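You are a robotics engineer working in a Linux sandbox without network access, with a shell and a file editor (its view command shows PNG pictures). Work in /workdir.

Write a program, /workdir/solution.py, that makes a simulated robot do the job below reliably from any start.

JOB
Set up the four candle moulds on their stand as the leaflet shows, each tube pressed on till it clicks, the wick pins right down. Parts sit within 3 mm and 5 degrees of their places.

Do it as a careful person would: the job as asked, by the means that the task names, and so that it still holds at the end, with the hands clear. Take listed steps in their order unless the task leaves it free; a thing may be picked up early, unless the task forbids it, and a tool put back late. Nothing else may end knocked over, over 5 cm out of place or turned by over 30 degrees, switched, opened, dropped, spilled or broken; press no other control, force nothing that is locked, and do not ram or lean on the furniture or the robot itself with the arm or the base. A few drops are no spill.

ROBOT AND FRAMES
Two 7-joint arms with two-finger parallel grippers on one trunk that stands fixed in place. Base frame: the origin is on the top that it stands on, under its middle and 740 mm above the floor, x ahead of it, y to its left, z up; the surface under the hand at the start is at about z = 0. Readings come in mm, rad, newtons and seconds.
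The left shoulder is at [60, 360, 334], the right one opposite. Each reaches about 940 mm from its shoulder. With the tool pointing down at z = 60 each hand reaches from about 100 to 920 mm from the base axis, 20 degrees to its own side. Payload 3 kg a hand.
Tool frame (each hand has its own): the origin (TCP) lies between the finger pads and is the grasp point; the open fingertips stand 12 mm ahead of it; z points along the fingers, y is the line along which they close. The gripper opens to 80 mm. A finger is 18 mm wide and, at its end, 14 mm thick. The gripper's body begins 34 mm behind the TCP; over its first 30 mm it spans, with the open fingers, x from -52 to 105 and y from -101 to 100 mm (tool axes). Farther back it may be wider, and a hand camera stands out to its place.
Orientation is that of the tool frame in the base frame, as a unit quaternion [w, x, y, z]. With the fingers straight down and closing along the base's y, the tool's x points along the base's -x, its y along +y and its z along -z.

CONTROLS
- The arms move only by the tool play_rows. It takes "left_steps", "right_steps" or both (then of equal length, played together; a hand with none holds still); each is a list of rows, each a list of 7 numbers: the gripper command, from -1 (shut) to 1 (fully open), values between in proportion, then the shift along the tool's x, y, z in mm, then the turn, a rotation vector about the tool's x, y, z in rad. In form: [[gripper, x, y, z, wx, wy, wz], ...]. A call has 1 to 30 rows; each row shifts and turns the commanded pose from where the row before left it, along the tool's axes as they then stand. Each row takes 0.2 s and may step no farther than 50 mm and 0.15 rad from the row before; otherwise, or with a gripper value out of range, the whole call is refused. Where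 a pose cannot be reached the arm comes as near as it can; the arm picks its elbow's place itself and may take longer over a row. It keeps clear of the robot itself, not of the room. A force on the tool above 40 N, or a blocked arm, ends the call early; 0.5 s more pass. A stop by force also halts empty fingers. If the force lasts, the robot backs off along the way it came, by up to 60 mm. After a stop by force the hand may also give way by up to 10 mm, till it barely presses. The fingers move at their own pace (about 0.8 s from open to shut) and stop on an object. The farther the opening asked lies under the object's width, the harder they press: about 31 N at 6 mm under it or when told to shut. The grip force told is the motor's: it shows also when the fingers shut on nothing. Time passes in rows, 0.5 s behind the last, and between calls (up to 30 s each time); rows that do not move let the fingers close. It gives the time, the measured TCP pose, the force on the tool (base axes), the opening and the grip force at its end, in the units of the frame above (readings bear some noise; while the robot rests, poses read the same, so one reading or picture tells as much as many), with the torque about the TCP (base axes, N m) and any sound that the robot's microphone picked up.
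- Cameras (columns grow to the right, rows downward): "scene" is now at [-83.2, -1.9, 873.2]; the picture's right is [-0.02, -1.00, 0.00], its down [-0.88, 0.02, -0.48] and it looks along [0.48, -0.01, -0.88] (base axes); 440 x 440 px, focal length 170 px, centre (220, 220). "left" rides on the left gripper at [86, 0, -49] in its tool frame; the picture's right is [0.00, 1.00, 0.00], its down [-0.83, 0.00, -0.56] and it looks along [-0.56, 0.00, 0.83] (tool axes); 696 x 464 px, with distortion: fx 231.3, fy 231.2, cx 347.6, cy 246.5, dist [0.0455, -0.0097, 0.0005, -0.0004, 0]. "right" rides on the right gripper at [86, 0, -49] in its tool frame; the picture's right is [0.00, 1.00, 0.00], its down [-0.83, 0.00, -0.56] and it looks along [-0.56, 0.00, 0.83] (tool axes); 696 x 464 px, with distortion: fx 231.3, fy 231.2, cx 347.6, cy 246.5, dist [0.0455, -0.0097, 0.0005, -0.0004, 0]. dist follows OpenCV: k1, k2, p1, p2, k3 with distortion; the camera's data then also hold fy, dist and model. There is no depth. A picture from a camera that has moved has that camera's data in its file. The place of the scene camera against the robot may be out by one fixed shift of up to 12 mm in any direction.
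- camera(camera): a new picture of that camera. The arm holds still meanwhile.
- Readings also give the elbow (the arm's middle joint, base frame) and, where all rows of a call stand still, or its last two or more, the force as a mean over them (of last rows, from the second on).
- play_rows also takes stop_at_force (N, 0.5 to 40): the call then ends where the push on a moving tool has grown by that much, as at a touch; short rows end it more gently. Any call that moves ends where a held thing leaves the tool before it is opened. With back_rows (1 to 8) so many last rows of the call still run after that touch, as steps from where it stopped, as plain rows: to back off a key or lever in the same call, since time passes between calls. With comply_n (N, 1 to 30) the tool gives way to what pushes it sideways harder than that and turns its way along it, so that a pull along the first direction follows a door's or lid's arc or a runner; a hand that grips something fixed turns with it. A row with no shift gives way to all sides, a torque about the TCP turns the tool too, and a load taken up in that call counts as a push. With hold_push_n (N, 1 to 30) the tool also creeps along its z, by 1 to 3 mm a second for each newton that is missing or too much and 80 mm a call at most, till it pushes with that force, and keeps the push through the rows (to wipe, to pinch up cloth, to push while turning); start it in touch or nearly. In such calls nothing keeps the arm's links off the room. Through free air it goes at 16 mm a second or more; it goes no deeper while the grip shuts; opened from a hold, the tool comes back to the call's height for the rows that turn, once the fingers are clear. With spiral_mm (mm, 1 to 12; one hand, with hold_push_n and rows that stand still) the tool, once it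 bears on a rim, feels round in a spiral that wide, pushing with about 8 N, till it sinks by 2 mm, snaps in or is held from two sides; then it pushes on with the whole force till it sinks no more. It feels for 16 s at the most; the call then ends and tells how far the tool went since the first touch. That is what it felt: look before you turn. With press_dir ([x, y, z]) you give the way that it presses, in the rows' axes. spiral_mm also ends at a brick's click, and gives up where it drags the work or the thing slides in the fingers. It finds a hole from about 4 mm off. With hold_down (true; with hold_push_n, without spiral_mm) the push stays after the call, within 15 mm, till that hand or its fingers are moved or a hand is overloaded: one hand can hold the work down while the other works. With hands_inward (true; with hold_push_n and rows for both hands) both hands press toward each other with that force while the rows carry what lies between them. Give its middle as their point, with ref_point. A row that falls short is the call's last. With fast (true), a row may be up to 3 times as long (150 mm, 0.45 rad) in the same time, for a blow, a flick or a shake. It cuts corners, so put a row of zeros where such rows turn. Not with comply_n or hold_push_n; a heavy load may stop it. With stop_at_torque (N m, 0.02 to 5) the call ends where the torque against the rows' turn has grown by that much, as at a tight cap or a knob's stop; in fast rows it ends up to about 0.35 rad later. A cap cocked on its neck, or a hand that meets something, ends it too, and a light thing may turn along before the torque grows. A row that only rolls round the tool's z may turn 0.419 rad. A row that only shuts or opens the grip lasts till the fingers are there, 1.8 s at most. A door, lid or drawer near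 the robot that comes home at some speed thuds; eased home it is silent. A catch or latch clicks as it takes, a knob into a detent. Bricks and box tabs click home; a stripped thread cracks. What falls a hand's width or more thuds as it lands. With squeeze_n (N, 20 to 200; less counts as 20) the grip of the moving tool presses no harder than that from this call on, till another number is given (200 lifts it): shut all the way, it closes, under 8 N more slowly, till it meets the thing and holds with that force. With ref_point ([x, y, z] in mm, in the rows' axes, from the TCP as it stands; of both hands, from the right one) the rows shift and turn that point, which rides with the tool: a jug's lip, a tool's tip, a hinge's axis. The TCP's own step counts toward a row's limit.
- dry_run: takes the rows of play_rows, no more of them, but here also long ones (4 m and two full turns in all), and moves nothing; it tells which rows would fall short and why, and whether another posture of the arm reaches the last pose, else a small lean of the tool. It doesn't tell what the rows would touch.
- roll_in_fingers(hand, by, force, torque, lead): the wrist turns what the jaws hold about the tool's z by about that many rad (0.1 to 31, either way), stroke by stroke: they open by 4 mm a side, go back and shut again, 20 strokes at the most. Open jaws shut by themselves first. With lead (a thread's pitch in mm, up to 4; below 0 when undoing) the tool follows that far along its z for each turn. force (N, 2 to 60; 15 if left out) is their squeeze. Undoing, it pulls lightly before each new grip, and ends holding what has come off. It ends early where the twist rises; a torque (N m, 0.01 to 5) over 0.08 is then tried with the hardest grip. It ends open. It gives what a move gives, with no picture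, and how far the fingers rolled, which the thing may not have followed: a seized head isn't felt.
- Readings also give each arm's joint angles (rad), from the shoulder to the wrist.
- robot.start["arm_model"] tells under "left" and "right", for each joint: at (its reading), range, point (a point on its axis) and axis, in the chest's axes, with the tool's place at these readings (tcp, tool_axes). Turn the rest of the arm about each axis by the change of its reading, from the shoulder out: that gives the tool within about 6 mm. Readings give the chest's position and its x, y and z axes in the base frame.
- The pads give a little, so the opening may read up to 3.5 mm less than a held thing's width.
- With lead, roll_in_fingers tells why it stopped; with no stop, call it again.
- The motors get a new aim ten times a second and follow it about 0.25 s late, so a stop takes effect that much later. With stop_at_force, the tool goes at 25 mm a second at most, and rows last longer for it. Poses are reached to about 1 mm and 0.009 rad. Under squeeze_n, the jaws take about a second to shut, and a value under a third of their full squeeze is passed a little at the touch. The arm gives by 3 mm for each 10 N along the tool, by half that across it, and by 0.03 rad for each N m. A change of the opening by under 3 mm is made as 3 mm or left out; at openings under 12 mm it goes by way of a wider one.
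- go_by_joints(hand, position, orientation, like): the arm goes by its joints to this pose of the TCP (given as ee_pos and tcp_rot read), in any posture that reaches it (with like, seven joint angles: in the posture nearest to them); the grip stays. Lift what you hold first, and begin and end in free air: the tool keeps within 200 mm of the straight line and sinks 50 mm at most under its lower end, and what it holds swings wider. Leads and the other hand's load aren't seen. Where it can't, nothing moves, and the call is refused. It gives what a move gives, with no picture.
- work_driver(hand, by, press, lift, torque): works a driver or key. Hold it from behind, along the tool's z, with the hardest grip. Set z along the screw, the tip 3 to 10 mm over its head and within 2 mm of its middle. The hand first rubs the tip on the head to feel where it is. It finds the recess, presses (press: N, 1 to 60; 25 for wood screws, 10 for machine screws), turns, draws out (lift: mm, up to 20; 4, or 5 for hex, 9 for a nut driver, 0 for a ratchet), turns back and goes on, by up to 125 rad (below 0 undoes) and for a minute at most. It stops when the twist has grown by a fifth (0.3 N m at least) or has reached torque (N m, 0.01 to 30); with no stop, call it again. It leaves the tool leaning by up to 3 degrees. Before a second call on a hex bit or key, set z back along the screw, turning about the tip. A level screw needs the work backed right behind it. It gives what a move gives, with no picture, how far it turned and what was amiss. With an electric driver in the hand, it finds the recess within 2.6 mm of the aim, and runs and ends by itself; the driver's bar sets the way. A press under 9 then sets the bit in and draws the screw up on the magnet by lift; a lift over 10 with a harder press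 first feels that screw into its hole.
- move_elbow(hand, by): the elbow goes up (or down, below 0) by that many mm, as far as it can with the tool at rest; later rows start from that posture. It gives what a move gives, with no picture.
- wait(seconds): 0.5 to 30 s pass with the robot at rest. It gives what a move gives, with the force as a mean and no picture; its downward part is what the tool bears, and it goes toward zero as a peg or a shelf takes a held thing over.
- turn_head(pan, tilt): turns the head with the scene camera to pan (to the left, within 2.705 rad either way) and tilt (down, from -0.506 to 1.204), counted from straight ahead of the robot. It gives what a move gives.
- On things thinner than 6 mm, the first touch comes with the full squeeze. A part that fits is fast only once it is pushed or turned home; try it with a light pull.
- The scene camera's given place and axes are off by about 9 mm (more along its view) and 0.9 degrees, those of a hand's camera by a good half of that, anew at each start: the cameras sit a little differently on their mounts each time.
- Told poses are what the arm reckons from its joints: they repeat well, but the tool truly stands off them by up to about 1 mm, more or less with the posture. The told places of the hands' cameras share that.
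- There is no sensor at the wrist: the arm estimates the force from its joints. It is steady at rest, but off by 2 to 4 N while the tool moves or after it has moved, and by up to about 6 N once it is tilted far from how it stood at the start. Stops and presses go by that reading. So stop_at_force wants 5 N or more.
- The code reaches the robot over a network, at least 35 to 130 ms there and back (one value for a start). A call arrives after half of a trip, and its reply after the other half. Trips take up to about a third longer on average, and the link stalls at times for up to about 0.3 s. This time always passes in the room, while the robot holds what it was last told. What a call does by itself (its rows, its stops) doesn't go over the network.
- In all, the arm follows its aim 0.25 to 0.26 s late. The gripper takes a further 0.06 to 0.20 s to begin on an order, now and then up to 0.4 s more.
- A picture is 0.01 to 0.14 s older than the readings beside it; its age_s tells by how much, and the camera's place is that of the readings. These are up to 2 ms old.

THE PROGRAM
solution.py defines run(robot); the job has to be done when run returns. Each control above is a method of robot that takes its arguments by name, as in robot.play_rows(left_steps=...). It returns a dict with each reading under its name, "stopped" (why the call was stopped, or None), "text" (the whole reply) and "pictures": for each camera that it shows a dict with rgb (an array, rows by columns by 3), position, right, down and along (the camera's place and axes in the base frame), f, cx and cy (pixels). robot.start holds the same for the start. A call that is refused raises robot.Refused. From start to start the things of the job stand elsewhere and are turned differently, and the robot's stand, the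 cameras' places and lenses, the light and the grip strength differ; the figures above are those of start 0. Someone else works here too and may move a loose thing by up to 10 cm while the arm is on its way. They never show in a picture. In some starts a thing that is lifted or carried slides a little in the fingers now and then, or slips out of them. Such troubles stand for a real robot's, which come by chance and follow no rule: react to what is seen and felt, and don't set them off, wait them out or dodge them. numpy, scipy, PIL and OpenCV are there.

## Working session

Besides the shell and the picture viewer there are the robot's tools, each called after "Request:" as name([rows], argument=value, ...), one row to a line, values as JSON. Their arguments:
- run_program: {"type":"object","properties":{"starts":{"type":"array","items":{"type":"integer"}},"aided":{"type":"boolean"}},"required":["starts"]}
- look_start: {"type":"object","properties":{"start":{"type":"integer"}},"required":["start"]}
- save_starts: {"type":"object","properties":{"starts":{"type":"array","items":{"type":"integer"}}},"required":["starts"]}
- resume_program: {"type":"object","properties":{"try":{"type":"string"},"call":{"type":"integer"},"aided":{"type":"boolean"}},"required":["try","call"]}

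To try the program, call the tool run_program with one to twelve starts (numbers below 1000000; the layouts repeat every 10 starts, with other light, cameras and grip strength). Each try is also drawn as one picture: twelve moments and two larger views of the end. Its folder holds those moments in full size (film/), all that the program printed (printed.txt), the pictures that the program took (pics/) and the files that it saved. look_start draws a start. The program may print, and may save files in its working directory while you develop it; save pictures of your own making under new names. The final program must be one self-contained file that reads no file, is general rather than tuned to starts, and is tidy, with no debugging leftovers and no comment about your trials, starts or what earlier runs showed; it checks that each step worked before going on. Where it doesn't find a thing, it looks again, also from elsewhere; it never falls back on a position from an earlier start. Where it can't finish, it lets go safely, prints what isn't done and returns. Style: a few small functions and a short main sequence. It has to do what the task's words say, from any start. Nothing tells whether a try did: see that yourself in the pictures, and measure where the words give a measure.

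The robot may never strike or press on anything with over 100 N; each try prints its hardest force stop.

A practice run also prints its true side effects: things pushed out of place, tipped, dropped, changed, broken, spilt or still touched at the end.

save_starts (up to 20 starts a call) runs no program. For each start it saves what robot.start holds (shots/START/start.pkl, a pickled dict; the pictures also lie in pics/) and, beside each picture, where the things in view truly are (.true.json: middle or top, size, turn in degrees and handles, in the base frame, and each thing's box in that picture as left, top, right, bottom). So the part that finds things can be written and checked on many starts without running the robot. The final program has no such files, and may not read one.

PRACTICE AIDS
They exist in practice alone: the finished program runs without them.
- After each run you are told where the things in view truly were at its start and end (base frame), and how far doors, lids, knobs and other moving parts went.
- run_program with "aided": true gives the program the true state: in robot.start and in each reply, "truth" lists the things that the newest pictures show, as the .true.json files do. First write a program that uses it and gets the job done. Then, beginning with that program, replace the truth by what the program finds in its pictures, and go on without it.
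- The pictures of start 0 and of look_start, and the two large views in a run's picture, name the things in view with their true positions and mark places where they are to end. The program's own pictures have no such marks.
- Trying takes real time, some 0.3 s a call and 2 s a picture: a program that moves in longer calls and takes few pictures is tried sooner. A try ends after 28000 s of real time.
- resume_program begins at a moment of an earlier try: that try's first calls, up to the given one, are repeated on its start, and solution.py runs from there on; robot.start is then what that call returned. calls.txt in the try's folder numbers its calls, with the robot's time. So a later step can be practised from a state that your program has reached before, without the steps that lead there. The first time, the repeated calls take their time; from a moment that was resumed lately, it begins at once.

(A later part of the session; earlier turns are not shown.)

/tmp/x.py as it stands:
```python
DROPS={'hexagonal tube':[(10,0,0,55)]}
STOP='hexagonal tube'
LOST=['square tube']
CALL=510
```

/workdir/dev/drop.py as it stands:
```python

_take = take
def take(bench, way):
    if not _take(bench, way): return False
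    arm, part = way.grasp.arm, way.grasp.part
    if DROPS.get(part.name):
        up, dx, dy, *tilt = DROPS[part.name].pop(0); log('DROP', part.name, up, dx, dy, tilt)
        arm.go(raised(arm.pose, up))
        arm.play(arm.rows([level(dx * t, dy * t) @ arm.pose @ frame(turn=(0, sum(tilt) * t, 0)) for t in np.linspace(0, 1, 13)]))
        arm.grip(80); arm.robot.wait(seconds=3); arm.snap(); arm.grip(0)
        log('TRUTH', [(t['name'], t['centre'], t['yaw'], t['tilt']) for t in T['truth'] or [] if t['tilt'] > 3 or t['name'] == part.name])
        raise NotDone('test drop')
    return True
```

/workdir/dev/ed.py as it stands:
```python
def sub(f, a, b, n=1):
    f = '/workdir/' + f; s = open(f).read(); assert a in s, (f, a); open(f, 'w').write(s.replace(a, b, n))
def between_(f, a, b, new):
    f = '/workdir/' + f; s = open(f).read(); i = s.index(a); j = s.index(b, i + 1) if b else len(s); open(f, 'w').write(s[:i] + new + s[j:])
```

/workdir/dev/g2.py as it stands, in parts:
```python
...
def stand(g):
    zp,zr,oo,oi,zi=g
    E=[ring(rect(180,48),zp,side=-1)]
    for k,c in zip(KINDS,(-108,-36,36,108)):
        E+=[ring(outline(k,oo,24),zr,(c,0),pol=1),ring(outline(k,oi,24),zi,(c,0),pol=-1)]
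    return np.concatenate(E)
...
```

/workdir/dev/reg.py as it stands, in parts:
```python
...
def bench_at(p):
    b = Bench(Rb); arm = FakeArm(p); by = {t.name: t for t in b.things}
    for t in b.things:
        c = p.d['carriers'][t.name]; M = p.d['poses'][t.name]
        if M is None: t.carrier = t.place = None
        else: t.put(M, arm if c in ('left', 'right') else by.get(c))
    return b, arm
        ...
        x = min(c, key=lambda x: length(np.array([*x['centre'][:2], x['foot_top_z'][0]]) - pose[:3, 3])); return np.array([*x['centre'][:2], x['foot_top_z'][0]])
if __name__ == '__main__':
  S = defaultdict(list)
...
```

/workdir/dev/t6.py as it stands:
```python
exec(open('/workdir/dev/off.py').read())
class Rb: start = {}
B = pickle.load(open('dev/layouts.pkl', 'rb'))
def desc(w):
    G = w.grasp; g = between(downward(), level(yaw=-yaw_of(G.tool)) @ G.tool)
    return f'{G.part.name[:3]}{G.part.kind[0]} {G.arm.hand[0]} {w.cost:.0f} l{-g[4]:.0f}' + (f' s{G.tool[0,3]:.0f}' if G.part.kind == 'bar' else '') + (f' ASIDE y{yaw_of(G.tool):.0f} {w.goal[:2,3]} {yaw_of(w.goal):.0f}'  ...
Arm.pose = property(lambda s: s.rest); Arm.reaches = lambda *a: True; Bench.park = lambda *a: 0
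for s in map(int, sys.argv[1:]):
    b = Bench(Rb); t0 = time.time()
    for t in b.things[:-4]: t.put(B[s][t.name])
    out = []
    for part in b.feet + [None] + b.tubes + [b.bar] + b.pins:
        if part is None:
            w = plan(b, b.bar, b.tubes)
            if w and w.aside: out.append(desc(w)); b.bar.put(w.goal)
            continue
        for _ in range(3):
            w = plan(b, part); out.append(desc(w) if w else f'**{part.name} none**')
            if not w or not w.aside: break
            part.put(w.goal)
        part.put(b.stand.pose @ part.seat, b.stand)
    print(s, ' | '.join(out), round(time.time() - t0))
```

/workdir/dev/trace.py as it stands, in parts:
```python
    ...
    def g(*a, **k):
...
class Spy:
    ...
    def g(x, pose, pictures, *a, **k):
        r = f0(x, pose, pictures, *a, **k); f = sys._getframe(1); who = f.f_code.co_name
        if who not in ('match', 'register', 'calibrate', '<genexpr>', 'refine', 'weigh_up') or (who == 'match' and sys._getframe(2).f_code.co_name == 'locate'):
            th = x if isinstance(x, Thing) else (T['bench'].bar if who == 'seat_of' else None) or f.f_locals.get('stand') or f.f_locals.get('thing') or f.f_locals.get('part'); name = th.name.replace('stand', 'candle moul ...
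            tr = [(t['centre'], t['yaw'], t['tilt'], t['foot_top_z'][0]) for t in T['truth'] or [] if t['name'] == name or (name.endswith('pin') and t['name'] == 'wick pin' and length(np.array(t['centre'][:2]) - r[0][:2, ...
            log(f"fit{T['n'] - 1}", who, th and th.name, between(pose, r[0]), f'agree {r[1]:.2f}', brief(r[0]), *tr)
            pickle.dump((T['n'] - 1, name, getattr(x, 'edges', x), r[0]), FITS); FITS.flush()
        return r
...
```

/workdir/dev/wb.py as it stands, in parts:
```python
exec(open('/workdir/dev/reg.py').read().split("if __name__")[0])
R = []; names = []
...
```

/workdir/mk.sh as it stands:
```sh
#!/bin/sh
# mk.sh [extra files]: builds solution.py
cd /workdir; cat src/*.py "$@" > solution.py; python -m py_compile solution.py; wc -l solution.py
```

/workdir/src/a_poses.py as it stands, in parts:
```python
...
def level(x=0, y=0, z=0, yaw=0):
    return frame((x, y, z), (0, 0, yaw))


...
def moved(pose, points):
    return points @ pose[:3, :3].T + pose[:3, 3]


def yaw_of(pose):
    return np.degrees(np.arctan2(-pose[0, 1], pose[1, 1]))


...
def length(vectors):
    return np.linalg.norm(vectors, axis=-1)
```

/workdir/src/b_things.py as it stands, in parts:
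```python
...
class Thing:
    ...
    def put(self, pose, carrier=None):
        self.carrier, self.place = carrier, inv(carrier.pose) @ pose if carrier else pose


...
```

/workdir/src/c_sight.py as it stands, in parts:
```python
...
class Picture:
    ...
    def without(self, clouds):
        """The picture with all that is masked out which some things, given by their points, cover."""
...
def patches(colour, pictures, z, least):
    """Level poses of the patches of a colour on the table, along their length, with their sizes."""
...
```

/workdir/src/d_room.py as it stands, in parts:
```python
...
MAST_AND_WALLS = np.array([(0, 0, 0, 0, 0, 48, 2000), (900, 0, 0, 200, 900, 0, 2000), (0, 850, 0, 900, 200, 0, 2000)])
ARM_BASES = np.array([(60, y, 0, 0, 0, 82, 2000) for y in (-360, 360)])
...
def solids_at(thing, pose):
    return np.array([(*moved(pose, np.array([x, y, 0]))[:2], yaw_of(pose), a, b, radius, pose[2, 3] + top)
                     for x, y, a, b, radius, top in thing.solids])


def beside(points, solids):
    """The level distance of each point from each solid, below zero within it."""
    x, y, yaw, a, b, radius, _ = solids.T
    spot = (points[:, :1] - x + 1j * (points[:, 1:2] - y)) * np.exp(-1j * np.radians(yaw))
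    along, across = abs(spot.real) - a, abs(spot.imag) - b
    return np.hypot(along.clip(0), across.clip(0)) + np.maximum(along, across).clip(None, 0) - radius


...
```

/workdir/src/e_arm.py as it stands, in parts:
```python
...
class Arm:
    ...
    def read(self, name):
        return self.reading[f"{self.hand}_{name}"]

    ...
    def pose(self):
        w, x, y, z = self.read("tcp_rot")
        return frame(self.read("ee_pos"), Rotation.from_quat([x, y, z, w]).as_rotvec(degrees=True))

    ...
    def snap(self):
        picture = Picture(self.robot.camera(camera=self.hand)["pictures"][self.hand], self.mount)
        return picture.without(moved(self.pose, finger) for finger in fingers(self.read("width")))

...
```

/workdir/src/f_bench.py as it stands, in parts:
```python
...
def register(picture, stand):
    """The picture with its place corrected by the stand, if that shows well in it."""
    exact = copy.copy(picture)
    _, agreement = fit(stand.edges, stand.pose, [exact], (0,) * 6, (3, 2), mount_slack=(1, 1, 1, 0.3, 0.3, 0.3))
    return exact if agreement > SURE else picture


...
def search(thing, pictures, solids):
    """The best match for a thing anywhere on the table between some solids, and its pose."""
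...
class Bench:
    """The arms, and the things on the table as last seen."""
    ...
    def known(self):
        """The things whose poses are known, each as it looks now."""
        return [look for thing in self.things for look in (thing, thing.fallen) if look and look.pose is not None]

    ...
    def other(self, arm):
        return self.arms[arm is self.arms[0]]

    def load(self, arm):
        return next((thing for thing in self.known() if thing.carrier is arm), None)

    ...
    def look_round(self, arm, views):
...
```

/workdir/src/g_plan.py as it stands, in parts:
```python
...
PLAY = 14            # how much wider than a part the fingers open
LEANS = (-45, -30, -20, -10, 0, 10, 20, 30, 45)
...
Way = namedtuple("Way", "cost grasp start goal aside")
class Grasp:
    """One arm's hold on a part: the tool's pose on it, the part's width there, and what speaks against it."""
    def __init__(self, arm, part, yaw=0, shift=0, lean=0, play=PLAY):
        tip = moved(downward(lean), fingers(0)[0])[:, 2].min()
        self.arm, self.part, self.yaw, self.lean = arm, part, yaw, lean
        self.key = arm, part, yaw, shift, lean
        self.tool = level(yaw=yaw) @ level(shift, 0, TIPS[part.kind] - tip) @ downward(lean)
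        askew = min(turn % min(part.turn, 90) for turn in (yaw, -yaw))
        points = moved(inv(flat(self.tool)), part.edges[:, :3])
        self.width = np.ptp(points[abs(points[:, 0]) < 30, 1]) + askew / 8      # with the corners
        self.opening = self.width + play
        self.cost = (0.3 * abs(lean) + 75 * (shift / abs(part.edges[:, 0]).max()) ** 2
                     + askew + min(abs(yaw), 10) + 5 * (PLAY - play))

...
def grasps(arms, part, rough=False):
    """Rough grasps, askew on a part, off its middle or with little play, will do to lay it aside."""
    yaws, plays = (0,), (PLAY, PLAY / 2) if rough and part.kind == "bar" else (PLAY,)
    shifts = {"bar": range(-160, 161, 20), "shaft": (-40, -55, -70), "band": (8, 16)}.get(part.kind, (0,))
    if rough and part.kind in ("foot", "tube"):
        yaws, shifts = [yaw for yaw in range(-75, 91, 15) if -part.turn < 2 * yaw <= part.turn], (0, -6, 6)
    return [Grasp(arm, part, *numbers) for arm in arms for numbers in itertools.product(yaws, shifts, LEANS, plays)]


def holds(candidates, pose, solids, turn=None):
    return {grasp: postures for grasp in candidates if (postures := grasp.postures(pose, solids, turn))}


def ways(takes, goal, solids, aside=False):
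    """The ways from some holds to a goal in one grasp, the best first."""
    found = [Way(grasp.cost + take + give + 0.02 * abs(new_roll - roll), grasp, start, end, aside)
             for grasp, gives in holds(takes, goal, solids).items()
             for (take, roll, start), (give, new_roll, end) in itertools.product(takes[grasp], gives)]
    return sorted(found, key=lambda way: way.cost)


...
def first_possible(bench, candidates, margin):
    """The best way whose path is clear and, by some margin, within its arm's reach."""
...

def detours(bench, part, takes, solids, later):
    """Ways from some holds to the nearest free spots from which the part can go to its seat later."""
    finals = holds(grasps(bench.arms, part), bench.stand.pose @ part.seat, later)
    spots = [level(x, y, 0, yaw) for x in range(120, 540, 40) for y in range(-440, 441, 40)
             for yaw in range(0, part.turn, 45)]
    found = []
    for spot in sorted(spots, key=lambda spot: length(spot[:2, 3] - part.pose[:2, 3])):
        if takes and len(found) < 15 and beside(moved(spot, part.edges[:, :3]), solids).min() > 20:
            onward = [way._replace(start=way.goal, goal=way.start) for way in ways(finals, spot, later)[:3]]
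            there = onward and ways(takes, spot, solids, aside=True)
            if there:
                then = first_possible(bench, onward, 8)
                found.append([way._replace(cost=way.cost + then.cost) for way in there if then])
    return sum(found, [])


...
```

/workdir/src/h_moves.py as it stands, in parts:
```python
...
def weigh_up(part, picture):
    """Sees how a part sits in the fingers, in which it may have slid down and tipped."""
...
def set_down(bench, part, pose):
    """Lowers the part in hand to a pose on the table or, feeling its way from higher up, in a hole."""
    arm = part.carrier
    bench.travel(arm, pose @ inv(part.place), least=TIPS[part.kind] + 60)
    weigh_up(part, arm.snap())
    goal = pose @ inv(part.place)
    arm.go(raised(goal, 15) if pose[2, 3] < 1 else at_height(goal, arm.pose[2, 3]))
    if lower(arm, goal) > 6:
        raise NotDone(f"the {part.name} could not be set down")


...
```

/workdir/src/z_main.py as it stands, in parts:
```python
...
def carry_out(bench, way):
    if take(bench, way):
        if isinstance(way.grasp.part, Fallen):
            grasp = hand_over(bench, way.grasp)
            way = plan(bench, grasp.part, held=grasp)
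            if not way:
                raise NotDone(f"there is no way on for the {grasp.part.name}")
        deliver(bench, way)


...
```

```bash
cd /workdir; cat > /tmp/e.py <<'EOF'
exec(open('/workdir/dev/ed.py').read())
sub('src/g_plan.py', '''    yaws, plays = (0,), (PLAY, PLAY / 2) if rough and part.kind == "bar" else (PLAY,)
    shifts = {"bar": range(-160, 161, 20), "shaft": (-40, -55, -70), "band": (8, 16)}.get(part.kind, (0,))
''', '''    yaws = (0, 180) if part.turn == 360 else (0,)
    plays = (PLAY, PLAY / 2) if rough and part.kind in ("bar", "band") else (PLAY,)
    shifts = {"bar": range(-160, 161, 20), "shaft": (-40, -55, -70), "band": range(4, 65, 12)}.get(part.kind, (0,))
''')
between_('src/g_plan.py', 'def detours(', None, '''def detours(bench, part, takes, solids, onward):
    """Ways from some holds to the nearest free spots from which there are ways onward."""
    spots = [level(x, y, 0, yaw) for x in range(120, 540, 40) for y in range(-440, 441, 40)
             for yaw in range(0, part.turn, 45)]
    found = []
    for spot in sorted(spots, key=lambda spot: length(spot[:2, 3] - part.pose[:2, 3])):
        if takes and len(found) < 15 and beside(moved(spot, part.edges[:, :3]), solids).min() > 20:
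            further = onward(spot)[:3]
            there = further and ways(takes, spot, solids, aside=True)
            if there:
                then = first_possible(bench, further, 8)
                found.append([way._replace(cost=way.cost + then.cost) for way in there if then])
    return sum(found, [])


def plan(bench, part, coming=(), held=None):
    """A way to a part's seat, or aside if that is hard, given that some parts are to be set before it."""
    def to_seat(spot):
        return [way._replace(start=way.goal, goal=way.start) for way in ways(finals, spot, later)]

    solids = np.vstack([bench.solids(but=part), MAST_AND_WALLS, ARM_BASES])
    later = np.vstack([solids, *(solids_at(other, bench.stand.pose @ other.seat) for other in coming)])
    in_hand = held and {held: [(0, 0, part.pose)]}
    takes = in_hand or holds(grasps(bench.arms, part), part.pose, later, turn=15 if part.kind == "pin" else None)
    direct = ways(takes, bench.stand.pose @ part.seat, later) if not held or part.kind == "pin" else []
    way = first_possible(bench, [way for way in direct if way.cost < 50], 8)
    if not way and part.kind != "pin":
        takes = in_hand or holds(grasps(bench.arms, part, rough=True), part.pose, solids)
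        finals = holds(grasps(bench.arms, part), bench.stand.pose @ part.seat, later)
        direct += detours(bench, part, takes, solids, to_seat)
    return way or first_possible(bench, direct, 8) or first_possible(bench, direct, 0)


def plan_pick_up(bench, fallen):
    """A way on which one hand takes a fallen part up to pass it to the other, or else to where it can."""
    def upward(pose):
        return sorted((Way(grasp.cost + cost, grasp, start, grasp.arm.rest @ inv(grasp.tool), False)
                       for grasp, postures in holds(steep, pose, solids).items() for cost, _, start in postures),
                      key=lambda way: way.cost)

    solids = np.vstack([bench.solids(but=fallen), MAST_AND_WALLS, ARM_BASES])
    rough = grasps(bench.arms, fallen, rough=True)
    steep = [grasp for grasp in rough if abs(grasp.yaw) <= 15 and -30 <= grasp.lean <= 20 and grasp.shift < 20]
    return (first_possible(bench, upward(fallen.pose), 0)
            or first_possible(bench, detours(bench, fallen, holds(rough, fallen.pose, solids), solids, upward), 0))


''')
sub('src/g_plan.py', '''self.arm, self.part, self.yaw, self.lean = arm, part, yaw, lean
        self.key = arm, part, yaw, shift, lean''', '''self.key = self.arm, self.part, self.yaw, self.shift, self.lean = arm, part, yaw, shift, lean''')
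sub('src/z_main.py', '''isinstance(way.grasp.part, Fallen):''', '''isinstance(way.grasp.part, Fallen) and not way.aside:''')
sub('src/h_moves.py', '''    weigh_up(part, arm.snap())
    goal = pose''', '''    if not isinstance(part, Fallen):
        weigh_up(part, arm.snap())
    goal = pose''')
EOF
python /tmp/e.py
cat > dev/t10.py <<'EOF'
exec(open('/workdir/dev/t6.py').read().split('for s in map')[0])
rng = np.random.default_rng(int(sys.argv[1])); C = Counter(); bad = []
while sum(C.values()) < int(sys.argv[2]):
    s, k = rng.integers(10), rng.integers(4); b = Bench(Rb)
    for t in b.things[:-4]: t.put(B[s][t.name])
    tube = b.tubes[k]; home = tube.pose; tube.put(None)
    for t in b.feet + b.tubes:
        if t is not tube: t.put(b.stand.pose @ t.seat, b.stand)
    q = level(*home[:2, 3], 0, rng.uniform(0, 360)) @ level(rng.uniform(20, 100), 0, 0, rng.normal(0, 30) + 180 * rng.integers(2)) @ level(-34)
    S = np.vstack([b.solids(), MAST_AND_WALLS, ARM_BASES]); f = tube.fallen; f.put(q)
    if beside(f.points, S).min() < 1: continue
    rough = grasps(b.arms, f, rough=True); H = holds(rough, q, S)
    r = 'direct' if any(abs(g.yaw) <= 15 and -30 <= g.lean <= 20 and g.shift < 20 for g in H) else 'aside' if H else 'none'; C[r] += 1
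    if r == 'none': bad.append(f"{s}{tube.name[0]} {(q @ level(34))[:2, 3].round()} {yaw_of(q):.0f} gap {beside(f.points, S).min():.0f} base {beside(f.points, ARM_BASES).min():.0f}")
print(C); print('\n'.join(bad))
EOF
time (python dev/t10.py 1 60 & python dev/t10.py 2 60; wait)
```

```text
Traceback (most recent call last):
  File "/workdir/dev/t10.py", line 12, in <module>
    rough = grasps(b.arms, f, rough=True); H = holds(rough, q, S)
  File "<string>", line 841, in grasps
  File "<string>", line 814, in __init__
ValueError: zero-size array to reduction operation maximum which has no identity
Traceback (most recent call last):
  File "/workdir/dev/t10.py", line 12, in <module>
    rough = grasps(b.arms, f, rough=True); H = holds(rough, q, S)
  File "<string>", line 841, in grasps
  File "<string>", line 814, in __init__
ValueError: zero-size array to reduction operation maximum which has no identity

real	0m0.662s
user	0m1.154s
sys	0m0.065s
```

```bash
cd /workdir; cat > /tmp/e.py <<'EOF'
exec(open('/workdir/dev/ed.py').read())
sub('src/g_plan.py', '''    return [Grasp(arm, part, *numbers) for arm in arms for numbers in itertools.product(yaws, shifts, LEANS, plays)]''',
'''    return [Grasp(arm, part, yaw, -shift if yaw == 180 else shift, lean, play)
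            for arm, yaw, shift, lean, play in itertools.product(arms, yaws, shifts, LEANS, plays)]''')
EOF
python /tmp/e.py; time (python dev/t10.py 1 60 & python dev/t10.py 2 60; wait)
```

```text
Counter({'direct': 47, 'aside': 11, 'none': 2})
5h [ 106. -215.] -11 gap 44 base 44
9r [ 202. -320.] -68 gap 41 base 41
Counter({'direct': 42, 'aside': 12, 'none': 6})
6o [ 415. -194.] -104 gap 26 base 265
5h [ 208. -192.] 64 gap 9 base 97
4o [ 448. -173.] -100 gap 31 base 306
4o [ 471. -130.] -116 gap 5 base 342
6o [ 403. -196.] -92 gap 44 base 259
1r [  74. -216.] -176 gap 37 base 37
real	0m37.995s
user	1m8.568s
sys	0m2.648s
```

```bash
cd /workdir; printf "LOST=['hexagonal tube']\nCALL=365\nSTOP='oval tube'\n" > /tmp/x.py; ./mk.sh dev/trace.py runs/038_start142/state_349.py /tmp/x.py
```

```text
1364 solution.py
```

Request:
resume_program(try="038_start142", call=365, aided=true)

```text
start 142: the program ran to its end; ended at 619 s after 265 calls; force stops 0; side effects: none; picture: runs/039_start142/film.png
truly, at the start (base frame, mm): candle mould stand middle [307.0, 25.0, 70.0], turned -87.0 degrees; round foot middle [351.0, 264.0, 13.0], turned -104.0 degrees; hexagonal foot middle [347.0, 364.0, 13.0], turned -76.0 degrees; wick pin middle [477.0, 359.0, 77.0], turned -103.0 degrees; wick pin middle [468.0, 320.0, 77.0], turned -103.0 degrees; wick pin middle [459.0, 281.0, 77.0], turned -103.0 degrees; wick pin middle [450.0, 242.0, 77.0], turned -103.0 degrees; round tube middle [207.0, -250.0, 40.0], turned -121.0 degrees; square tube middle [368.0, -354.0, 40.0], turned -84.0 degrees; hexagonal tube middle [296.0, -221.0, 40.0], turned -96.0 degrees; oval tube middle [372.0, -269.0, 40.0], turned -61.0 degrees; leaflet middle [584.0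, -72.0, 133.0], turned -76.0 degrees; pin block middle [463.0, 300.0, 25.0], turned -103.0 degrees
truly, at the end (base frame, mm): candle mould stand middle [307.0, 25.0, 70.0], turned -87.0 degrees; round foot middle [301.0, 133.0, 24.0], turned -94.0 degrees; square foot middle [306.0, 60.0, 24.0], turned -87.0 degrees; hexagonal foot middle [309.0, -11.0, 24.0], turned -147.0 degrees; oval foot middle [314.0, -84.0, 24.0], turned -87.0 degrees; wick bar middle [154.0, 40.0, 7.0], turned -94.0 degrees; round tube middle [301.0, 133.0, 67.0], turned -180.0 degrees; square tube middle [306.0, 60.0, 67.0], turned 3.0 degrees; hexagonal tube middle [309.0, -11.0, 67.0], turned -27.0 degrees; oval tube middle [314.0, -84.0, 67.0], turned 93.0 degrees; leaflet middle [584.0, -72.0, 133.0], turned -76.0 degrees; pin block middle [463.0, 300.0, 25.0], turned -103.0 degrees
```

```bash
cd /workdir; grep -v "grip .* [1-9].* =>\|withdraw\|locate_stand\|lower\|survey $" runs/039_start142/log.txt | cut -c1-210 | head -45; tail -1 runs/039_start142/log.txt
```

```text
 448.5 #431   FOUND fallen hexagonal tube's band [ 239.5 -178.8    0. ]@109.0 None [('0.06', 'hexag', 'None'), ('0.83', 'falle', 'None'), ('0.23', 'hexag', 'stand')]
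 448.5 #467  DRY 12 {'l11B': 7, 'l8O': 3, 'l12B': 2}
 448.5 #467  carry_out  <fallen hexagonal tube's band left cost 119 lean -10 shift 64 askew -0 [ 218.7 -118.2   23.4]@109.0 -> [ 234.7 -234.7   23.4]@135.0 ASIDE>
 470.6 #475   fit10 match fallen hexagonal tube's band [ 0.2 -1.2  0.   0.   0.   0.5] agree 0.94 [ 240.6 -178.2    0. ]@109.5
 472.4 #477   fit11 match fallen hexagonal tube's band [0.5 0.2 0.  0.  0.  0.1] agree 0.73 [ 240.3 -177.8    0. ]@109.6
 477.0 #480   grip left 0 => 50.10
 478.1 #481   deliver  <fallen hexagonal tube's band left cost 119 lean -10 shift 64 askew -0 [ 218.7 -118.2   23.4]@109.0 -> [ 234.7 -234.7   23.4]@135.0 ASIDE>
 484.1 #485     ~ [233.9, -234.5, 24.0] [-0.2, 0.3, 1.8] 50.1 stopped in row 5 (left hand): touch
 485.9 #489  carry_out  <fallen hexagonal tube's band left cost 16 lean -0 shift 4 askew -0 [ 276.2 -277.    22. ]@135.0 -> [410. 490. 540.]@-0.0>
 489.1 #493   fit12 match fallen hexagonal tube's band [-0.5 -0.   0.   0.   0.   0.4] agree 0.79 [ 279.4 -280.2    0. ]@135.3
 490.8 #495   fit13 match fallen hexagonal tube's band [ 1.2 -0.5  0.   0.   0.   0.8] agree 0.57 [ 279. -279.    0.]@136.2
 495.5 #498   grip left 0 => 49.80
 496.6 #499   hand_over  left (0, 4, 0)
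 528.2 #519    grip right 0 => 50.40
 544.3 #530   hand_over => right (90, 0, 0)
 544.3 #562   deliver  <hexagonal tube right cost 65 lean -0 shift 0 askew 90 [ 412.1 -490.1  539.9]@0.1 -> [ 480. -440.   71.]@30.0 ASIDE>
 553.8 #566    fit14 weigh [ 1.4  2.  -2.2 -0.1 -0.5 -0.2] [ 481.8 -441.6   45.5]@-59.9 ([482.0, -440.0], 45.0, -60.0, 1)
 556.4 #568     ~ [477.4, -440.5, 73.3] [-0.6, 0.6, 3.0] 50.4 stopped in row 5 (right hand): touch
 558.3 #572  carry_out  <hexagonal tube right cost 18 lean -10 shift 0 askew -0 [ 479.6 -440.1   72.4]@59.9 -> [309.1 -12.7  99.2]@93.2>
 561.8 #576   fit15 match hexagonal tube [-0.2 -0.6 -0.3  0.   0.  -0. ] agree 0.87 [ 479.  -440.2   -0.3]@-60.1 ([479.0, -439.0, 40.0], -60.0, 0, 0.0)
 563.3 #578   fit16 match hexagonal tube [-0.   0.  -0.2  0.   0.   0.1] agree 0.99 [ 479.  -440.2   -0.2]@-60.0 ([479.0, -439.0, 40.0], -60.0, 0, 0.0)
 568.0 #581   grip right 0 => 43.80
 569.2 #582   deliver  <hexagonal tube right cost 18 lean -10 shift 0 askew -0 [ 479.6 -440.1   72.4]@59.9 -> [309.1 -12.7  99.2]@93.2>
 574.9 #587    fit17 weigh [-0.   0.3 -0.3 -0.  -0.3  0.1] [310.4 -13.1  59. ]@93.4 ([311.0, -12.0], 59.0, -27.0, 0)
 575.9 #589    fit18 weigh [ 0.1 -0.8  0.2 -0.4 -0.1 -0. ] [308.7 -11.9  48.8]@93.4 ([309.0, -11.0], 49.0, -27.0, 0)
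 578.8 #591     ~ [309.6, -11.7, 101.0] [0.1, 2.2, 1.1] 43.8 stopped in row 6 (right hand): touch
 582.5 #596     ~ [309.4, -10.9, 99.6] [-1.3, -2.1, 18.2] 43.8 heard: snap
 583.2 #597    press => True
 585.5 #601  carry_out  <oval tube right cost 23 lean -10 shift 0 askew -0 [ 371.5 -270.    72.4]@-61.2 -> [313.1 -84.1  99.2]@93.2>
 593.4 #606   fit19 match oval tube [ 0.1  0.3 -0.4  0.   0.  -0.3] agree 0.95 [ 371.9 -270.    -0.4]@-61.5 ([372.0, -269.0, 40.0], -61.0, 0, 0.0)
 594.7 #608   fit20 match oval tube [ 0.1  0.1 -0.1  0.   0.   0.7] agree 0.95 [ 372.1 -270.    -0.1]@-60.8 ([372.0, -269.0, 40.0], -61.0, 0, 0.0)
 599.6 #611   grip right 0 => 37.50
 600.7 #612   deliver  <oval tube right cost 23 lean -10 shift 0 askew -0 [ 371.5 -270.    72.4]@-61.2 -> [313.1 -84.1  99.2]@93.2>
 607.2 #616    fit21 weigh [-0.4  0.6  0.1  0.2 -0.2  0. ] [312.6 -84.5 155.5]@92.9 ([313.0, -84.0], 156.0, 93.0, 1)
 608.6 #618    fit22 weigh [ 0.2  0.   0.2 -0.  -0.2  0. ] [312.4 -83.1  49.8]@93.6 ([313.0, -83.0], 50.0, 94.0, 0)
 611.5 #620     ~ [313.9, -83.3, 99.9] [0.1, 1.3, 2.8] 37.5 stopped in row 6 (right hand): touch
 615.2 #625     ~ [314.6, -83.0, 99.0] [-2.8, -2.5, 20.0] 37.5 heard: snap
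 615.9 #626    press => True
 618.2 #630  END 20.634220334 elbow y 460.9
 618.2 #630  END 20.634220334 elbow y 460.9
```

```bash
cd /workdir; sed -i 's/for x in range(120, 540, 40) for y/for x in range(120, 441, 40) for y/' src/g_plan.py; (python dev/t6.py 0 1 2 3 4 > /tmp/a1.txt &  python dev/t6.py 5 6 7 8 9 > /tmp/a2.txt; wait); cat /tmp/a1.txt /tmp/a2.txt > /tmp/after.txt; python - <<'EOF'
for a, b in zip(open('/tmp/before.txt'), open('/tmp/after.txt')):
    A, B = a.split(' | ')[:-1], b.split(' | ')[:-1]
    if A != B: print(a[0], [x for x in A if x not in B], '->', [x for x in B if x not in A])
EOF
printf "LOST=['square foot']\nCALL=120\nSTOP='square foot'\n" > /tmp/x.py; ./mk.sh dev/trace.py runs/020_start100/state_108.py /tmp/x.py
```

```text
5 ['wicb r 87 l-10 s80 ASIDE y-0 [280. 440.] -90', 'wicb r 29 l10 s-40'] -> ['wicb l 67 l-10 s-40 ASIDE y-0 [360. 440.] -0', 'wicb l 21 l-10 s0']
1364 solution.py
```

Request:
resume_program(try="020_start100", call=120, aided=true)

```text
start 100: the program ran to its end; ended at 397 s after 201 calls; force stops 0; side effects: none; picture: runs/040_start100/film.png
truly, at the start (base frame, mm): candle mould stand middle [322.0, 34.0, 70.0], turned -88.0 degrees; round foot middle [466.0, 178.0, 13.0], turned -63.0 degrees; square foot middle [297.0, 291.0, 13.0], turned -84.0 degrees; hexagonal foot middle [345.0, 366.0, 13.0], turned -77.0 degrees; oval foot middle [412.0, 369.0, 13.0], turned -86.0 degrees; wick bar middle [203.0, 129.0, 7.0], turned -95.0 degrees; wick pin middle [564.0, 365.0, 77.0], turned -122.0 degrees; wick pin middle [543.0, 331.0, 77.0], turned -122.0 degrees; wick pin middle [522.0, 296.0, 77.0], turned -122.0 degrees; wick pin middle [501.0, 262.0, 77.0], turned -122.0 degrees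; round tube middle [192.0, -282.0, 40.0], turned -105.0 degrees; square tube middle [365.0, -338.0, 40.0], turned -111.0 degrees; hexagonal tube middle [227.0, -177.0, 40.0], turned -87.0 degrees; oval tube middle [246.0, -287.0, 40.0], turned -84.0 degrees; leaflet middle [552.0, -106.0, 133.0], turned -89.0 degrees; pin block middle [531.0, 313.0, 25.0], turned -122.0 degrees
truly, at the end (base frame, mm): candle mould stand middle [322.0, 34.0, 70.0], turned -88.0 degrees; round foot middle [318.0, 141.0, 24.0], turned 145.0 degrees; square foot middle [320.0, 70.0, 24.0], turned -177.0 degrees; hexagonal foot middle [345.0, 366.0, 13.0], turned -77.0 degrees; oval foot middle [412.0, 369.0, 13.0], turned -86.0 degrees; wick bar middle [203.0, 129.0, 7.0], turned -95.0 degrees; wick pin middle [564.0, 365.0, 77.0], turned -122.0 degrees; wick pin middle [543.0, 331.0, 77.0], turned -122.0 degrees; wick pin middle [522.0, 296.0, 77.0], turned -122.0 degrees; wick pin middle [501.0, 262.0, 77.0], turned -122.0 degrees; round tube middle [192.0, -282.0, 40.0], turned -105.0 degrees; square tube middle [365.0, -338.0, 40.0], turned -111.0 degrees; hexagonal tube middle [227.0, -177.0, 40.0], turned -87.0 degrees; oval tube middle [246.0, -287.0, 40.0], turned -84.0 degrees
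```

```bash
cd /workdir; grep -v "grip .* [1-9].* =>\|withdraw\|locate_stand\|lower\|survey $" runs/040_start100/log.txt | cut -c1-210 | head -40; printf "DROPS={\"round mould's pin\":[(30,-90,-30)]}\nSTOP=\"round mould's pin\"\n" > /tmp/x.py; ./mk.sh dev/trace.py runs/017_start8/state_403.py dev/drop.py /tmp/x.py
```

```text
 258.9 #188   MOVED square tube [ 351.4 -324.2    0. ]@105.8 -> [ 365.4 -337.9    0. ]@68.8 0.87
 258.9 #188   FOUND overturned square foot [285.9 268.7   0. ]@99.7 None [('0.62', 'squar', 'None'), ('0.78', 'overt', 'None'), ('0.15', 'squar', 'stand')]
 258.9 #190  carry_out  <overturned square foot right cost 41 lean -0 shift 0 askew -15 [285.9 268.7  19. ]@84.7 -> [ 410. -490.  540.]@0.0>
 274.1 #198   fit10 match overturned square foot [ 1.  -1.1  0.5  0.   0.   0.2] agree 0.83 [286.9 269.9   0.5]@99.9
 276.0 #200   MOVED overturned square foot [286.9 269.9   0. ]@99.9 -> [337.9 262.3   0. ]@9.0 0.95
 276.0 #200   fit11 match overturned square foot [-0.   0.   0.2  0.   0.   0. ] agree 0.91 [337.9 262.3   0.2]@9.1
 276.0 #202  carry_out  <overturned square foot right cost 12 lean -0 shift 0 askew -0 [337.9 262.3  19. ]@99.1 -> [ 410. -490.  540.]@-0.0>
 281.5 #206   fit12 match overturned square foot [0.8 0.1 0.4 0.  0.  0. ] agree 1.00 [338.7 262.5   0.4]@9.1
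 283.3 #208   fit13 match overturned square foot [-0.2 -0.5  0.3  0.   0.  -0.1] agree 0.98 [338.5 262.    0.3]@9.0
 288.4 #211   grip right 0 => 43.80
 289.5 #212   hand_over  right (0, 0, 0)
 320.9 #232    grip left 0 => 43.60
 338.6 #245   hand_over => left (90, 0, 0)
 338.6 #278   deliver  <square foot left cost 41 lean -0 shift 0 askew 90 [409.9 489.2 539.3]@-0.1 -> [440. 160.  19.]@-90.0 ASIDE>
 351.7 #282    fit14 weigh [-0.6 -0.6 -3.7 -0.5  0.   0.4] [439.9 160.7 157.9]@-179.8 ([440.0, 161.0], 157.0, 180.0, 1)
 355.0 #284     ~ [439.8, 159.4, 22.7] [0.0, 0.9, -0.9] 43.3 stopped in row 5 (left hand): touch
 362.4 #291  DRY 1 {'l8R': 1}
 362.4 #291  carry_out  <square foot right cost 20 lean -0 shift 0 askew -0 [440.4 159.9  19. ]@89.9 -> [320.   69.6  30. ]@92.4>
 371.3 #297   fit15 match square foot [ 1.1 -2.3  0.2  0.   0.   0.6] agree 0.88 [439.3 162.2   0.2]@-179.5 ([439.0, 160.0, 13.0], -180.0, 0, 0.0)
 373.5 #299   fit16 match square foot [-0.2  2.   0.9  0.   0.  -0.4] agree 1.00 [439.5 160.2   0.9]@-179.9 ([439.0, 160.0, 13.0], -180.0, 0, 0.0)
 378.6 #302   grip right 0 => 43.60
 379.7 #303   deliver  <square foot right cost 20 lean -0 shift 0 askew -0 [440.4 159.9  19. ]@89.9 -> [320.   69.6  30. ]@92.4>
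 383.3 #307    fit17 weigh [ 0.5 -0.5  0.4  0.1 -0.2 -0.1] [321.2  70.3  91.2]@92.5 ([321.0, 70.0], 91.0, -177.0, 1)
 384.6 #309    fit18 weigh [-0.5  0.4 -0.2  0.2 -0.2 -0. ] [320.5  70.   27.6]@92.5 ([320.0, 70.0], 27.0, -177.0, 0)
 387.2 #311     ~ [320.1, 70.3, 29.6] [0.4, -2.3, 1.6] 43.6 stopped in row 5 (right hand): touch
 389.2 #314    seated => True
 397.0 #321  END 15.554020331 elbow y 507.1
1376 solution.py
```

Request:
resume_program(try="017_start8", call=403, aided=true)

```text
start 8: the program ran to its end; ended at 1474 s after 692 calls; force stops 0; side effects: none; picture: runs/041_start8/film.png
truly, at the start (base frame, mm): candle mould stand middle [294.0, 51.0, 70.0], turned -92.0 degrees; round foot middle [363.0, 297.0, 13.0], turned -97.0 degrees; square foot middle [283.0, 329.0, 13.0], turned -59.0 degrees; hexagonal foot middle [371.0, 418.0, 13.0], turned -85.0 degrees; oval foot middle [197.0, 369.0, 13.0], turned -102.0 degrees; wick bar middle [170.0, 40.0, 7.0], turned -77.0 degrees; wick pin middle [447.0, 410.0, 77.0], turned -55.0 degrees; wick pin middle [470.0, 378.0, 77.0], turned -55.0 degrees; wick pin middle [493.0, 345.0, 77.0], turned -55.0 degrees; wick pin middle [516.0, 312.0, 77.0], turned -55.0 degrees; round tube middle [236.0, -306.0, 40.0], turned -123.0 degrees; square tube middle [348.0, -299.0, 40.0], turned -69.0 degrees; hexagonal tube middle [196.0, -189.0, 40.0], turned -74.0 degrees; oval tube middle [305.0, -175.0, 40.0], turned -87.0 degrees; leaflet middle [573.0, -22.0, 133.0], turned -108.0 degrees; pin block middle [481.0, 360.0, 25.0], turned -55.0 degrees
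truly, at the end (base frame, mm): candle mould stand middle [294.0, 51.0, 70.0], turned -92.0 degrees; round foot middle [298.0, 160.0, 24.0], turned -95.0 degrees; square foot middle [295.0, 87.0, 24.0], turned -92.0 degrees; hexagonal foot middle [293.0, 15.0, 24.0], turned -152.0 degrees; oval foot middle [290.0, -56.0, 24.0], turned 89.0 degrees; wick bar middle [293.0, 51.0, 129.0], turned -92.0 degrees; wick pin middle [297.0, 159.0, 83.0], turned -110.0 degrees; round tube middle [298.0, 160.0, 67.0], turned -169.0 degrees; square tube middle [295.0, 87.0, 67.0], turned -2.0 degrees; hexagonal tube middle [293.0, 15.0, 67.0], turned 28.0 degrees; oval tube middle [290.0, -56.0, 67.0], turned 88.0 degrees
Trouble: test drop.
Trouble: the round mould's pin was not found.
Trouble: the round mould's pin was not found.
Trouble: the round mould's pin was not found.
Trouble: the round mould's pin was not found.
Trouble: the round mould's pin was not found.
```

```bash
cd /workdir; grep -v "grip .* [1-9].* =>\|withdraw\|locate_stand\|lower\|survey $" runs/041_start8/log.txt | cut -c1-210 | head -40
```

```text
 505.9 #407  swing left [590.5 330.2 299.8]@-0.0 (0, 0, 0, 2.17, -0.03, 0.99)
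 513.4 #412  carry_out  <round mould's pin left cost 31 lean -10 shift 0 askew -0 [514.7 308.7 145.4]@-55.0 -> [297.8 158.5 152. ]@-91.9>
 517.8 #416   fit0 match pin block [ 1.2 -0.8  0.1  0.   0.  -0. ] agree 0.94 [480.3 359.3   0.1]@125.0 ([481.0, 360.0, 25.0], -55.0, 0, 0.0)
 519.3 #418   fit1 match pin block [ 0.  -0.3 -0.6  0.   0.  -0. ] agree 0.94 [480.4 359.5  -0.6]@125.0 ([481.0, 360.0, 25.0], -55.0, 0, 0.0)
 523.8 #421   grip left 0 => 14.80
 525.5 #422   DROP round mould's pin 30 -90 -30 []
 536.2 #428   grip left 0 => 0.00
 536.2 #428   TRUTH [('wick pin', [397.0, 235.0, 5.0], 156.0, 87)]
 536.2 #428  RAISED in carry_out NotDone('test drop')
 672.9 #532  RAISED in survey NotDone("the round mould's pin was not found")
 814.1 #633  RAISED in survey NotDone("the round mould's pin was not found")
 954.9 #733  RAISED in survey NotDone("the round mould's pin was not found")
1101.0 #834  RAISED in survey NotDone("the round mould's pin was not found")
1241.3 #934  RAISED in survey NotDone("the round mould's pin was not found")
1385.0 #1034  FOUND fallen pin's shaft [363.  182.9   0. ]@-123.5 None [('0.49', 'falle', 'None'), ('0.23', 'round', 'stand'), ('0.08', 'round', 'pin block')]
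1385.0 #1036 carry_out  <fallen pin's shaft left cost 26 lean 10 shift -40 askew -0 [385.1 216.3  15.4]@-123.5 -> [410. 490. 540.]@-0.0>
1398.8 #1041  fit99 match fallen pin's shaft [ 3.  -0.6  0.   0.   0.  -0.5] agree 0.65 [360.8 180.7   0. ]@-124.0
1400.5 #1043  fit100 match fallen pin's shaft [-0.5  0.1  0.   0.   0.   0.3] agree 0.58 [361.2 181.1   0. ]@-123.6
1404.8 #1046  grip left 0 => 2.30
1406.0 #1047  hand_over  left (0, -40, 10)
1427.2 #1060   grip right 0 => 14.50
1441.6 #1071  hand_over => right (180, 0, 0)
1443.6 #1075  deliver  <round mould's pin right cost 27 lean -0 shift 0 askew 180 [ 409.4 -489.3  539.4]@-0.2 -> [297.8 158.5 150.6]@88.1>
1452.6 #1081   fit101 weigh [ 0.7  1.  -2.9 -0.1 -0.9  0. ] [298.4 122.4 168.9]@-91.9 ([298.0, 124.0], 168.0, -110.0, 0)
1452.6 #1081   fit101 seat_of wick bar [-0.1 -0.6  0.   0.   0.  -0.1] agree 0.80 [293.6  50.6 122. ]@-92.0 ([293.0, 51.0, 129.0], -92.0, 2, 121.0)
1453.7 #1083   fit102 weigh [-0.4 -0.2 -0.6 -0.1 -0.   0. ] [295.7 122.5 146.9]@-91.8 ([295.0, 123.0], 147.0, -110.0, 0)
1453.7 #1083   fit102 seat_of wick bar [ 0.  -0.7  0.   0.   0.  -0.2] agree 0.86 [293.5  50.5 122. ]@-92.1 ([293.0, 51.0, 129.0], -92.0, 2, 121.0)
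1462.1 #1085    ~ [296.0, 157.0, 154.2] [-0.1, 2.1, 1.6] 14.5 stopped in row 29 (right hand): touch
1464.3 #1088    fit103 seat_of wick bar [-0.3 -0.3  0.   0.   0.  -0.1] agree 0.92 [293.9  50.8 122. ]@-92.0 ([293.0, 51.0, 129.0], -92.0, 2, 121.0)
1464.3 #1088   seated => True
1473.7 #1095 END 82.758421342 elbow y 490.0
```

```bash
cd /workdir; cat > dev/t11.py <<'EOF'
exec(open('/workdir/dev/reg.py').read().split("if __name__")[0])
fs = sorted(glob.glob('runs/041_start8/p*look_round.pkl'))
for k in (0, 16, 32):
  for n in (10, 16):
    P = [load(f) for f in fs[k:k + n]]; b, arm = bench_at(P[-1]); P = [register(p, b.stand) for p in P]; t = b.pins[0].fallen
    for Q in (P, [p.without(x.points for x in b.known()) for p in P]):
        pa = [(q[:2, 3].round(), round(a), round(c)) for q, a, c in patches('black', Q, 8, 0.6) if beside(t.pose[None, :, 3] if 0 else q[None, :, 3], np.array([(361, 181, 0, 0, 0, 0, 0)])).min() < 170]
        s, q = search(t, Q, b.solids()); print(k, n, f'{s:.2f}', None if q is None else (q[:2, 3], round(yaw_of(q))), pa[:3], end=' || ')
    print()
EOF
python dev/t11.py | sed 's/array//g'
```

```text
0 10 0.25 (([ 636.41, -366.36]), -95) [(([295.,  47.]), 372, 111)] || 0 10 0.66 (([363.35, 184.14]), 52) [(([364., 180.]), 24, 24)] || 
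0 16 0.21 (([ 109.45, -427.32]), -110) [(([298.,  48.]), 370, 113), (([250.,  64.]), 8, 3)] || 0 16 0.62 (([363.52, 184.14]), 54) [(([362., 184.]), 24, 20)] || 
16 10 0.20 (([ 130.33, -410.26]), -90) [(([296.,  47.]), 372, 111)] || 16 10 0.62 (([363.34, 184.28]), 52) [(([363., 181.]), 28, 20), (([352.,  24.]), 16, 0)] || 
16 16 0.22 (([ 105.03, -428.35]), -116) [(([298.,  47.]), 371, 113), (([250.,  64.]), 8, 3)] || 16 16 0.63 (([363.14, 183.99]), 52) [(([362., 182.]), 28, 20)] || 
32 10 0.29 (([427.65, 380.95]), 126) [(([296.,  45.]), 375, 111)] || 32 10 0.71 (([364.85, 186.09]), 56) [(([363., 181.]), 28, 20), (([352.,  30.]), 12, 0)] || 
32 16 0.29 (([427.04, 384.37]), 125) [(([298.,  47.]), 371, 113)] || 32 16 0.63 (([363.07, 184.01]), 56) [(([362., 182.]), 20, 20)] || 
```

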